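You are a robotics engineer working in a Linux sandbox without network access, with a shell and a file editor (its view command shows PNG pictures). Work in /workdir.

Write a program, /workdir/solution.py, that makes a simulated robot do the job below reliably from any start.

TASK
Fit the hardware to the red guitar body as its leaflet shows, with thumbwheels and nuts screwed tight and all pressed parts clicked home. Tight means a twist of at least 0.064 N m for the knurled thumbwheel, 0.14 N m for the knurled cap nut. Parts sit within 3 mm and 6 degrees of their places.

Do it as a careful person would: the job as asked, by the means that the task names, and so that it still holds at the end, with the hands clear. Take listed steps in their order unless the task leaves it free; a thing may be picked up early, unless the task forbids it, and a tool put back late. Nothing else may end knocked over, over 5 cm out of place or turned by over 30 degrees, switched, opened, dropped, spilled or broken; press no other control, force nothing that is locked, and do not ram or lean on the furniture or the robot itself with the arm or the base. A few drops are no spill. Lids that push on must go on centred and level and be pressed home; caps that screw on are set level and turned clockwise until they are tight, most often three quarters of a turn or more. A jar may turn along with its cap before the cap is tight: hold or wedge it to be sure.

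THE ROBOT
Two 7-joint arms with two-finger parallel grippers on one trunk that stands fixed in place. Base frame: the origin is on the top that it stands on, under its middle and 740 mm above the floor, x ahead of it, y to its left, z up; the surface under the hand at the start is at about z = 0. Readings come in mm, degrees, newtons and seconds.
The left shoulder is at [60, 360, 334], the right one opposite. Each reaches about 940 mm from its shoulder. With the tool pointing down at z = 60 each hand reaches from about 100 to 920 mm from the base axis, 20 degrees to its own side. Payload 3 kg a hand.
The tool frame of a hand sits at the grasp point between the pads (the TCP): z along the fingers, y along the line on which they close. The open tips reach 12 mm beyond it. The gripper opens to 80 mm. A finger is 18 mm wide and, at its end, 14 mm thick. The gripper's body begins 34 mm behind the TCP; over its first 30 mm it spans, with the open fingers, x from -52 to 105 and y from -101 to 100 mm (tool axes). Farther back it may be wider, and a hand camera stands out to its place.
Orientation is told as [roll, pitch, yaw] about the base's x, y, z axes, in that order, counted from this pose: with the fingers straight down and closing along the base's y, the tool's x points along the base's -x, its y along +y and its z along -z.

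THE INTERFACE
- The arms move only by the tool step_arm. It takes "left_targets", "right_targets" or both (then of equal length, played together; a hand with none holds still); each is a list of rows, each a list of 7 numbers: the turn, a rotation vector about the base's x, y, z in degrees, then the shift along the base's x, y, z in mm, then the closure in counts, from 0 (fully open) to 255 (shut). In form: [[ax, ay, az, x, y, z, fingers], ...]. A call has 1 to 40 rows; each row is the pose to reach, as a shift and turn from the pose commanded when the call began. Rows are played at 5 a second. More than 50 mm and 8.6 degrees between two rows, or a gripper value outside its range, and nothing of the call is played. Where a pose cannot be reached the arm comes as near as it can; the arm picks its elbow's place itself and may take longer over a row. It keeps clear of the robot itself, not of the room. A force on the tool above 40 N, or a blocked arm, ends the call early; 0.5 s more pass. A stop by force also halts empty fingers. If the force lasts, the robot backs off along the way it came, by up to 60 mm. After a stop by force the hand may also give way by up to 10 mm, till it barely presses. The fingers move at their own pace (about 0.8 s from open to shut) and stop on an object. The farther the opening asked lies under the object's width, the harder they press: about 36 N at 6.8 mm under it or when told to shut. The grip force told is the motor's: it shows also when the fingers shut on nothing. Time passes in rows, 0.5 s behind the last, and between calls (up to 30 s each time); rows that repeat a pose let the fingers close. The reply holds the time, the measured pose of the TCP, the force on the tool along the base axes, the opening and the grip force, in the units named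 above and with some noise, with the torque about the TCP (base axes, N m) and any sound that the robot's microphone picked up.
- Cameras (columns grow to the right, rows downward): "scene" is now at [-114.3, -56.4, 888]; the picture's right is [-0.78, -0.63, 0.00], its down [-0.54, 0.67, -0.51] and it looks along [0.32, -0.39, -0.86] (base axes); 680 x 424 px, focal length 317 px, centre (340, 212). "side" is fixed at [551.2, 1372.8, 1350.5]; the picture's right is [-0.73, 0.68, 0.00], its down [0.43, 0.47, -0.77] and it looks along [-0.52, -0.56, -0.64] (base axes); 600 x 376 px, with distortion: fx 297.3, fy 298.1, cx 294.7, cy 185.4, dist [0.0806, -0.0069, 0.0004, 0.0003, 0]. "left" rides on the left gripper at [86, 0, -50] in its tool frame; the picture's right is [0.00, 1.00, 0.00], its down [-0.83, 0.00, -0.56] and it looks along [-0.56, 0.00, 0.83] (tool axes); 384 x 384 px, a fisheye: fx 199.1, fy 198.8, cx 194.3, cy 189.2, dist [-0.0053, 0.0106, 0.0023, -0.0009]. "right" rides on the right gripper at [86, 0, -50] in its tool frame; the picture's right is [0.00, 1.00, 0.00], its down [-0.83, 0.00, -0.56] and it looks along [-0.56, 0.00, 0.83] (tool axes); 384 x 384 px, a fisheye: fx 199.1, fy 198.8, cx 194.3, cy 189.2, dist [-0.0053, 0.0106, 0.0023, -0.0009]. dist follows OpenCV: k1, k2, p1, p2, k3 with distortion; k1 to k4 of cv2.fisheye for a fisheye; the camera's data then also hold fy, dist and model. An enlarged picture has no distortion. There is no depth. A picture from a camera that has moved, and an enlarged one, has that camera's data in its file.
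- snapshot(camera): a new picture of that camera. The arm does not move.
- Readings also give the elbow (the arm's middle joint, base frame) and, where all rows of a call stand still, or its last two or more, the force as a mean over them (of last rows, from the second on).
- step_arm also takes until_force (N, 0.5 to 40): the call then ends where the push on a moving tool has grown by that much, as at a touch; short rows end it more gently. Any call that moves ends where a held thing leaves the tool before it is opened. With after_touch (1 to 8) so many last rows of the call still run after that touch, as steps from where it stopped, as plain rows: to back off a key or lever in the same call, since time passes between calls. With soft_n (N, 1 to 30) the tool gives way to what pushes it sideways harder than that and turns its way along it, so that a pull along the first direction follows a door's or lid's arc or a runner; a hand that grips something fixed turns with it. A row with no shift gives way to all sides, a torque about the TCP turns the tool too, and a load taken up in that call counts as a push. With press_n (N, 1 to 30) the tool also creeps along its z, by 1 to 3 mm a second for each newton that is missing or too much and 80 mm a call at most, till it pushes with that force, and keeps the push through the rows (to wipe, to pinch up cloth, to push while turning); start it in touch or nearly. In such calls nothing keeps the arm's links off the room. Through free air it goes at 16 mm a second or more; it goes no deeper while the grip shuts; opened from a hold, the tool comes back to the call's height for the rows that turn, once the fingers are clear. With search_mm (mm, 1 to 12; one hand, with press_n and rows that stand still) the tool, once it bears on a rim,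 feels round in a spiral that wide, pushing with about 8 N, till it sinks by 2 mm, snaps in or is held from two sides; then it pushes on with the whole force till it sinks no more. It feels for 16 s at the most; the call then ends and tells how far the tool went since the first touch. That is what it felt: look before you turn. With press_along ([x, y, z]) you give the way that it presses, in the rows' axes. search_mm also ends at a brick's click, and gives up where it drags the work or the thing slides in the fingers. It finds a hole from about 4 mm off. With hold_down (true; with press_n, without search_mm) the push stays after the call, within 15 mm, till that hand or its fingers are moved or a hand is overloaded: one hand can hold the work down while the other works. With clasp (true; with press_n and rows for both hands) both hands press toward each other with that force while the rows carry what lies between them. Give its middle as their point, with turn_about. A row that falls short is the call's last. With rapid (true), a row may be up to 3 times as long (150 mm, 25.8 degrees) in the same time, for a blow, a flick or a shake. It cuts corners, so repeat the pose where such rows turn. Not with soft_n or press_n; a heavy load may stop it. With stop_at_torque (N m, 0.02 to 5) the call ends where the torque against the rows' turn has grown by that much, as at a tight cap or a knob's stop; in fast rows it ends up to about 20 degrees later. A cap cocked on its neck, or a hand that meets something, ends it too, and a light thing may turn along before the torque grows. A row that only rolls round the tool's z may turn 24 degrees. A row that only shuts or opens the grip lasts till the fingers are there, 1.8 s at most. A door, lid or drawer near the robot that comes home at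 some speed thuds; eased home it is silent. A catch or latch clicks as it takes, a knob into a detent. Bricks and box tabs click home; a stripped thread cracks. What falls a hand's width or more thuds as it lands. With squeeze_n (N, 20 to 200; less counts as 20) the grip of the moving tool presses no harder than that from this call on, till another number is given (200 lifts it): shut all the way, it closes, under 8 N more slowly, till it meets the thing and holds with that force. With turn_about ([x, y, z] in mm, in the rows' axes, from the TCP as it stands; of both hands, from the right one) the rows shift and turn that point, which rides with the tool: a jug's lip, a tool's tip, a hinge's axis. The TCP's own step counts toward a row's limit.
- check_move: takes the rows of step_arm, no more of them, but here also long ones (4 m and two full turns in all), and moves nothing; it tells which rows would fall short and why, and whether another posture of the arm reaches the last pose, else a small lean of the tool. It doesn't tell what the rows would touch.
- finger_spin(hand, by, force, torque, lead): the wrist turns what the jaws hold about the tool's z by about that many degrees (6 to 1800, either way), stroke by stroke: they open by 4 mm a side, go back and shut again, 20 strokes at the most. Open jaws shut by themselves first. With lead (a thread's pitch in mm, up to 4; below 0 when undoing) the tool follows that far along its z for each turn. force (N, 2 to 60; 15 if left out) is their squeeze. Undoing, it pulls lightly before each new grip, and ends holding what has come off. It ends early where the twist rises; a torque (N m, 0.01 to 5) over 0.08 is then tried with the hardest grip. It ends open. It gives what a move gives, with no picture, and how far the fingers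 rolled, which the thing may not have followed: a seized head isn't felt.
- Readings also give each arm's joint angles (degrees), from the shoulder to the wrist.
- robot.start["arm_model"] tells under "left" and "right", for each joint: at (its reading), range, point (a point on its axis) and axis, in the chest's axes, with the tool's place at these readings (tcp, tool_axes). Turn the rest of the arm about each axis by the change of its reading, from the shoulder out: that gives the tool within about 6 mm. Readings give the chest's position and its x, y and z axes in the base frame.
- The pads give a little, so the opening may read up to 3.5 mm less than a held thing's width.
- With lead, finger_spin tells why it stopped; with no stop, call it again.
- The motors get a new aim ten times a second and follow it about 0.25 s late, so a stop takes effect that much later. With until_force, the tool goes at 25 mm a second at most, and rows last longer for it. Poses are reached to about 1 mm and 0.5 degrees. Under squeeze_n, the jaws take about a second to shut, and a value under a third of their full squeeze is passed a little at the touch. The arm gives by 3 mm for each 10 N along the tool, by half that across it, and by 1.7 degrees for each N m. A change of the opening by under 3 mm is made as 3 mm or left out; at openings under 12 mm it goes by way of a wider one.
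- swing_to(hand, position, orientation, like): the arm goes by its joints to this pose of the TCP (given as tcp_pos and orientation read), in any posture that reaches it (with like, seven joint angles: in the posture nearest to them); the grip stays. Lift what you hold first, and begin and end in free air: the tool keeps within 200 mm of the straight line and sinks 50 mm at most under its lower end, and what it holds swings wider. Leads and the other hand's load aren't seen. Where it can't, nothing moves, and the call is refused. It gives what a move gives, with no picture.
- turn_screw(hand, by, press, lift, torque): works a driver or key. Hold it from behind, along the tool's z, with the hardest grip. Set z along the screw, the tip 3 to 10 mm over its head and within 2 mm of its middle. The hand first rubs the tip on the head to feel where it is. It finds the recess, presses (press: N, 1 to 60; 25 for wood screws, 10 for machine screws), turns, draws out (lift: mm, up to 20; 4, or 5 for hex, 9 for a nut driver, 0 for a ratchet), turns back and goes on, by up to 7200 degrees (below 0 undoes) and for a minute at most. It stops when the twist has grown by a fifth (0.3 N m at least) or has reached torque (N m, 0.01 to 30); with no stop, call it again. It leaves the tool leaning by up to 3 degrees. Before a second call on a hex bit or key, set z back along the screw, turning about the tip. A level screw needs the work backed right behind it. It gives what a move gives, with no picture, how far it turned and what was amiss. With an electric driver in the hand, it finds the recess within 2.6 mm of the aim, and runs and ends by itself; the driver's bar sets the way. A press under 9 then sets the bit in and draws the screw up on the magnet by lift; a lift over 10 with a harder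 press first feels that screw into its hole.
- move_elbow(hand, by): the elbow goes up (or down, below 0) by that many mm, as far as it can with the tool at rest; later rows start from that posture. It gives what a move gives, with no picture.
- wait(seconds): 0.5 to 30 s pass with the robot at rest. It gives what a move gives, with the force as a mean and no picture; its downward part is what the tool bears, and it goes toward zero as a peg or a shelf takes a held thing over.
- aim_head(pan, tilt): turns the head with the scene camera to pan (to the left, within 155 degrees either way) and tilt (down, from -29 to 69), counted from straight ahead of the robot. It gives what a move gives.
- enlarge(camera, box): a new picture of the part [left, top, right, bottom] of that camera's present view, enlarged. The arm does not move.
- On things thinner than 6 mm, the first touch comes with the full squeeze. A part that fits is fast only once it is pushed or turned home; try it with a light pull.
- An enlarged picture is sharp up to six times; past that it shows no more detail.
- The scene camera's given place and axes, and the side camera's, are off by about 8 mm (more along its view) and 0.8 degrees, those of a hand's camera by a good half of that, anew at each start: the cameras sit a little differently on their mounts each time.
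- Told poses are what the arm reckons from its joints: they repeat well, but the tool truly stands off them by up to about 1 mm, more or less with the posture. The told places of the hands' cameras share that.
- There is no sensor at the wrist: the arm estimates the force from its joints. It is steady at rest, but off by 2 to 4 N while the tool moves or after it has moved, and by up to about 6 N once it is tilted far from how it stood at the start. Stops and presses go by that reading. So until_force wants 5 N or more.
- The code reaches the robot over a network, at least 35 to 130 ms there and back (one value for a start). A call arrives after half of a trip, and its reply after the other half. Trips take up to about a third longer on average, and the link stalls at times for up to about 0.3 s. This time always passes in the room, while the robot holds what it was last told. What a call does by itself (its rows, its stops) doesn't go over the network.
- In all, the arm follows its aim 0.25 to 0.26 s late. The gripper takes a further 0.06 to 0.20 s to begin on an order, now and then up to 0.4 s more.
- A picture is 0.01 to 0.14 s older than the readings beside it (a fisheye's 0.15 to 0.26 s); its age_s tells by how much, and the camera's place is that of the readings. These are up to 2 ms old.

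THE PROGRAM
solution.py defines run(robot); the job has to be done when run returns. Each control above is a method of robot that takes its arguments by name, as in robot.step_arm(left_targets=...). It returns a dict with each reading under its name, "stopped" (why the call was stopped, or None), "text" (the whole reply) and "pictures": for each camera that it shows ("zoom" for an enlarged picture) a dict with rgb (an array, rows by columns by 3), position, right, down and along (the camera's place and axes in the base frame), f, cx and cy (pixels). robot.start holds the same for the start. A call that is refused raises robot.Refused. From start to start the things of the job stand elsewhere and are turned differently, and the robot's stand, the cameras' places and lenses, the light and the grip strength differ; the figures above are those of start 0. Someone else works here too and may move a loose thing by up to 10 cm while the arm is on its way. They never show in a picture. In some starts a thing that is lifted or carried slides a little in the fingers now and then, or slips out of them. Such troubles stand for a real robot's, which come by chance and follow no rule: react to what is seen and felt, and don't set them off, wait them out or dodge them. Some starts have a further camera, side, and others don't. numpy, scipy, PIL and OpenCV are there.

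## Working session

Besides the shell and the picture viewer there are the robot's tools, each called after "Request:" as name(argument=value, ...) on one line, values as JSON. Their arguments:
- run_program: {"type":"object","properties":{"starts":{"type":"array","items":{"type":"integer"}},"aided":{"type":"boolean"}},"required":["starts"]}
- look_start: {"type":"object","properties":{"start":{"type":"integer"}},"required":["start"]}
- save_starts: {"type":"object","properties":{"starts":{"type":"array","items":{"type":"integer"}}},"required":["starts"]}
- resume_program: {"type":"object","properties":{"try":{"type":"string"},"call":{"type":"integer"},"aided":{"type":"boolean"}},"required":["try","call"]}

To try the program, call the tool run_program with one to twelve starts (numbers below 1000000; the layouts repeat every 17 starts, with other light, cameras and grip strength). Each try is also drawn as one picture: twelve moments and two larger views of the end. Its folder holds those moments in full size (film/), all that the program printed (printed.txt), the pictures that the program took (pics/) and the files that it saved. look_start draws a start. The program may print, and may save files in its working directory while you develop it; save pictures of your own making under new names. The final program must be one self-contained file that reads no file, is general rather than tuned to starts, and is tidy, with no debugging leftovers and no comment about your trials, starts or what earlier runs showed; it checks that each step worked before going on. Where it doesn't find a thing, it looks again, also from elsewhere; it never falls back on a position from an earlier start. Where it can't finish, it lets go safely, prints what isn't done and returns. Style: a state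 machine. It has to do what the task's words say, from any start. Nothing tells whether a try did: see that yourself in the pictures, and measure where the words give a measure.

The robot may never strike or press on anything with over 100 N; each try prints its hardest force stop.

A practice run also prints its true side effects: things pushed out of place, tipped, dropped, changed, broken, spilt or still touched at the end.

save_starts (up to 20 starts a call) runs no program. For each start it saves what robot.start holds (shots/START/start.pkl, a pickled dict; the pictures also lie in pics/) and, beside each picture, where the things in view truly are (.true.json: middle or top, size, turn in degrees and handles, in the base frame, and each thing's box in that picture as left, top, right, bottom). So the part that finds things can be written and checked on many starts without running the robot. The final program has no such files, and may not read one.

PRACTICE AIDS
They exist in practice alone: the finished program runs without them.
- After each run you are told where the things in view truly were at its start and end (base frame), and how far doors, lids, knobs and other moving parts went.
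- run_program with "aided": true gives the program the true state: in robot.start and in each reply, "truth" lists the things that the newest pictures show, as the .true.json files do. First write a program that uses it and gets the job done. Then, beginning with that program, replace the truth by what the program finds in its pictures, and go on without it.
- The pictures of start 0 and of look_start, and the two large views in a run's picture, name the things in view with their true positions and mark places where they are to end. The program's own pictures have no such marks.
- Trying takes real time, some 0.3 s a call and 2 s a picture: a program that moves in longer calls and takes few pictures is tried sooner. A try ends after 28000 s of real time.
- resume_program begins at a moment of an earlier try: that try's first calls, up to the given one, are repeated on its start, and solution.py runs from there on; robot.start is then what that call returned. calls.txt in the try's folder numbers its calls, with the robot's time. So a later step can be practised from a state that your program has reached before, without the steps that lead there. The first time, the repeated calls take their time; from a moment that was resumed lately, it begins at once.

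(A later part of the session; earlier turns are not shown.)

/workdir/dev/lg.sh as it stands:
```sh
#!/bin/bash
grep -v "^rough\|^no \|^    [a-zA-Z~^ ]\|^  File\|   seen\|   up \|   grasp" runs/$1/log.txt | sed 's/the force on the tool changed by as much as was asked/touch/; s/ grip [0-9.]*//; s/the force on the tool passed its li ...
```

```bash
cd /workdir; dev/lg.sh 020_start5 190 | head -48; grep -n "finger_spin" -B3 -A1 runs/020_start3/tap.txt | cut -c1-330; grep -n "press_n" -A1 runs/020_start9/tap.txt | cut -c1-250 | head -24
```

```text
guitar [ 379.95 -297.02   50.  ] 0.16 [-0.61  3.26  4.02  0.23  0.37 -0.39  0.08  0.02 -0.31] 0.95
PICK control panel [ 298. -666.    0.]
   down tcp [ 297.7 -665.6   29.5] F [ 0.9 -1.5  2.4] gap 50.1 [ 0.14 -0.14 -0.   -0.2   0.3   0.06] | 
   shut tcp [ 297.6 -666.    29.7] F [ 0.2 -2.7  3.4] gap 43.2  | 
   in hand [-0.37  0.23  0.06 -0.24  0.23 -0.32] [-0.55  0.35 28.88] 0.69
   seat 226.47895670513984 1 14.535621738578698 [ 79.34 -11.15 -72.13 156.99 157.22 -28.3   28.  ]
   in hand [ 0.18  0.05 -0.02 -0.01 -0.29 -0.04] [-0.51  0.41 28.85] 0.69
   guitar [-0.53  0.16  0.64  0.01  0.02  0.03] 0.55
   in tcp [ 288.5 -362.6   68. ] F [ 0.2 -2.3  4.3] gap 43.2 rel [-0.11 -0.23  0.5 ] | stopped in row 12: touch
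   press15 tcp [ 288.4 -363.1   66.9] F [-0.5 -3.8 13.9] gap 43.2 rel [-0.21 -0.73 -0.6 ] | heard: snap
   press30 tcp [ 288.4 -363.1   66.7] F [ 0.2 -1.3  4.1] gap 43.2 rel [-0.21 -0.73 -0.8 ] | stopped in row 3: LIMIT at 41 N 
   press30 tcp [ 288.4 -363.1   66.7] F [ 0.  -3.1  1.5] gap 43.2 rel [-0.21 -0.73 -0.8 ] | stopped in row 3: LIMIT at 46 N 
   pull tcp [ 288.8 -363.1   74.6] F [-0.9 -0.7 -1.6] gap 43.2 rel [ 0.19 -0.73  7.1 ] | heard: pop
   press tcp [ 288.5 -362.9   66.8] F [ 1.  -1.4 -4.1] gap 43.2 rel [-0.11 -0.53 -0.7 ] | heard: snap / stopped in row 3: LIMIT at 40 N 
   open tcp [ 288.5 -362.9   66.7] F [ 0.1 -0.2  0.2] gap 47.2  | 
   guitar [-0.3   0.26  1.08 -0.02  0.01  0.  ] 0.29
   ON [-0.22 -0.32 -1.06 -0.14  0.15 -0.28] 0.7
PICK knob [ 505. -578.    0.]
   down tcp [ 504.8 -577.7   15.7] F [0.2 0.1 2. ] gap 27.3 [-0.14 -0.06  0.3  -0.   -0.1  -0.  ] | 
   shut tcp [ 504.8 -577.7   15.6] F [0.3 0.1 2. ] gap 18.1  | 
   in hand [ 0.36  0.42 -0.68  0.02 -1.24  0.  ] [ 0.18  0.42 15.27] 0.72
   seat 215.05295197314695 20 8.389864579107687 [ 78.75 -10.99 -67.41 157.62 158.17 -27.23   1.  ]
the right arm cannot swing there
   seat 216.0348414373732 9 8.609040178766662 [  88.     -9.82  -76.05  156.08  158.72  -28.98 -194.  ]
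the right arm cannot swing there
   seat 216.0348414373732 9 8.609040178766662 [  88.     -9.82  -76.05  156.08  158.72  -28.98 -194.  ]
the right arm cannot swing there
   seat 222.77318290001585 15 8.609040178766662 [ 81.36 -10.35 -68.27 157.48 156.75 -27.76  79.  ]
   in hand [ 0.23  0.04 -0.31 -0.01 -0.76 -0.  ] [ 0.21  0.45 14.96] 0.71
   guitar [-0.53 -0.34  0.48 -0.01  0.15 -0.07] 0.79
   in tcp [ 288.  -343.2   71.7] F [ 0.1 -2.1  1.3] gap 18.1 rel [-0.01 -0.34  1.57] | stopped in row 12: touch
   press15 tcp [ 287.7 -343.1   70.1] F [-2.  -4.  12.5] gap 18.0 rel [-0.31 -0.24 -0.03] | heard: snap
   press30 tcp [ 288.  -343.5   67.7] F [-0.2 -1.1 -3.6] gap 17.9 rel [-0.01 -0.64 -2.43] | stopped in row 8: LIMIT at 42 N 
   press30 tcp [ 288.  -343.5   65.5] F [-1.5 -0.8 27.9] gap 18.0 rel [-0.01 -0.64 -4.63] | 
   pull tcp [ 288.  -343.7   68.3] F [ 0.1 -0.4 -2.7] gap 18.0 rel [-0.01 -0.84 -1.83] | heard: pop
   press tcp [ 288.1 -343.6   64.6] F [-4.4  1.1 31. ] gap 18.0 rel [ 0.09 -0.74 -5.53] | heard: snap
   open tcp [ 288.2 -343.6   64.7] F [-0.1 -1.5 -0.2] gap 24.1  | 
   guitar [-0.56 -0.48  0.22 -0.    0.16 -0.06] 0.65
   ON [ 0.06  0.02  0.39 -0.97  0.15  0.  ] 0.9
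PICK knob [ 346. -564.    0.]
   down tcp [ 346.7 -562.9   15.9] F [-1.6 -0.3  0.6] gap 27.3 [ 1.53  0.32  0.1   0.4  -0.1   0.  ] | 
   shut tcp [ 346.7 -562.9   15.9] F [-1.6 -0.3  0.4] gap 18.5  | 
   in hand [ 0.83  0.54 -0.98  0.01 -1.41 -0.  ] [-1.06  0.54 15.39] 0.72
   seat 225.2536715304405 16 8.5 [ -81.95  -11.51   68.78  157.48 -157.14  -27.3    16.  ]
the right arm cannot swing there
   seat 226.93400022907403 4 8.5 [ -89.73   -9.27   76.75  155.86 -160.15  -29.05 -161.  ]
the right arm cannot swing there
   seat 220.54095661926704 4 8.5 [ -89.73   -9.27   76.75  155.86 -160.15  -29.05 -161.  ]
74-74 94s wait seconds=0.5 -> [344.2, -440.6, 69.5] F[0.7, 0.9, -1.2] gap28.6 q[-108, -9, 106, 170, 50, 12, 80] 
75-75 94s step_arm right=1x[0.0, 0.0, 0.0, -0.6, -0.4, 0.2, 163.0] -> [342.8, -441.1, 70.2] F[-0.3, 1.1, -1.0] gap28.6 q[-106, -9, 104, 170, 49, 12, 80] 
76-76 96s wait seconds=0.5 -> [343.2, -441.2, 70.3] F[0.2, 1.0, -0.8] gap28.6 q[-106, -9, 104, 170, 49, 12, 80] 
77:77 132s finger_spin by=1800 lead=1.0 torque=0.1 force=20 -> [343.5, -441.0, 75.7] F[5.8, 0.5, -7.5] gap3.6 q[-82, -4, 73, 173, 20, 8, 22] stopped: the force on the tool passed its limit at 40 N (the readings are from after the stop)
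78-78 133s step_arm right=2x[0.0, 0.0, 0.0, 0.0, 0.0, 35.0, 243.0] -> [343.5, -440.5, 79.9] F[1.2, 1.7, 1.7] gap3.9 q[-76, -6, 70, 173, 26, 10, 18] stopped in row 2: the force on the tool passed its limit at 40 N (the readings are from after the stop)
126:125 152s step_arm right=10x[0, 0, 0, 0, 0, 0, 13] press_n=15 -> [380.1, -396.5, 69.0] F[0.6, 1.9, 13.0] gap75.9 q[-11, 3, 4, 169, -2, 8, 85] heard: snap
127:126 155s step_arm right=10x[0, 0, 0, 0, 0, 0, 13] press_n=30 -> [380.2, -396.6, 69.0] F[-4.5, 2.2, 32.1] gap75.9 q[-12, 3, 4, 169, -2, 8, 85] 
128-127 156s step_arm right=1x[0.0, 0.0, 0.0, 0.0, 0.0, 28.0, 13.0] -> [379.0, -396.5, 87.0] F[0.8, -1.0, -1.1] gap76.1 q[-11, -2, 5, 170, 1, 12, 83] 
--
176:173 210s step_arm right=8x[0, 0, 0, 0, 0, 0, 255] press_n=15 -> [304.0, -333.7, 66.0] F[1.1, -2.1, 14.8] gap47.7 q[-133, -18, 126, 158, -128, -18, 31] 
177:174 212s step_arm right=8x[0, 0, 0, 0, 0, 0, 255] press_n=30 -> [303.8, -334.4, 64.3] F[0.4, -6.9, 28.8] gap47.7 q[-134, -18, 126, 158, -127, -18, 30] heard: snap
178:175 214s step_arm right=8x[0, 0, 0, 0, 0, 0, 255] press_n=30 -> [303.8, -334.4, 64.2] F[0.3, -6.7, 33.5] gap47.7 q[-135, -18, 126, 158, -127, -18, 29] 
179-176 216s step_arm right=8x[0.0, 0.0, 0.0, 0.0, 0.0, 8.0, 255.0] -> [303.8, -334.3, 64.3] F[2.3, -5.4, -2.4] gap47.7 q[-133, -18, 125, 158, -128, -18, 31] 
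180:177 218s step_arm right=8x[0, 0, 0, 0, 0, 0, 255] press_n=30 -> [303.8, -334.4, 64.2] F[1.1, -1.5, 3.2] gap47.7 q[-134, -18, 126, 158, -127, -18, 29] stopped in row 4: the force on the tool passed its limit at 42 N (the readings are from after th
181-178 219s step_arm right=1x[0, 0, 0, 0, 0, 0, 89] -> [303.8, -334.4, 64.1] F[1.2, -0.4, 1.6] gap51.7 q[-134, -18, 126, 158, -127, -18, 29] 
```

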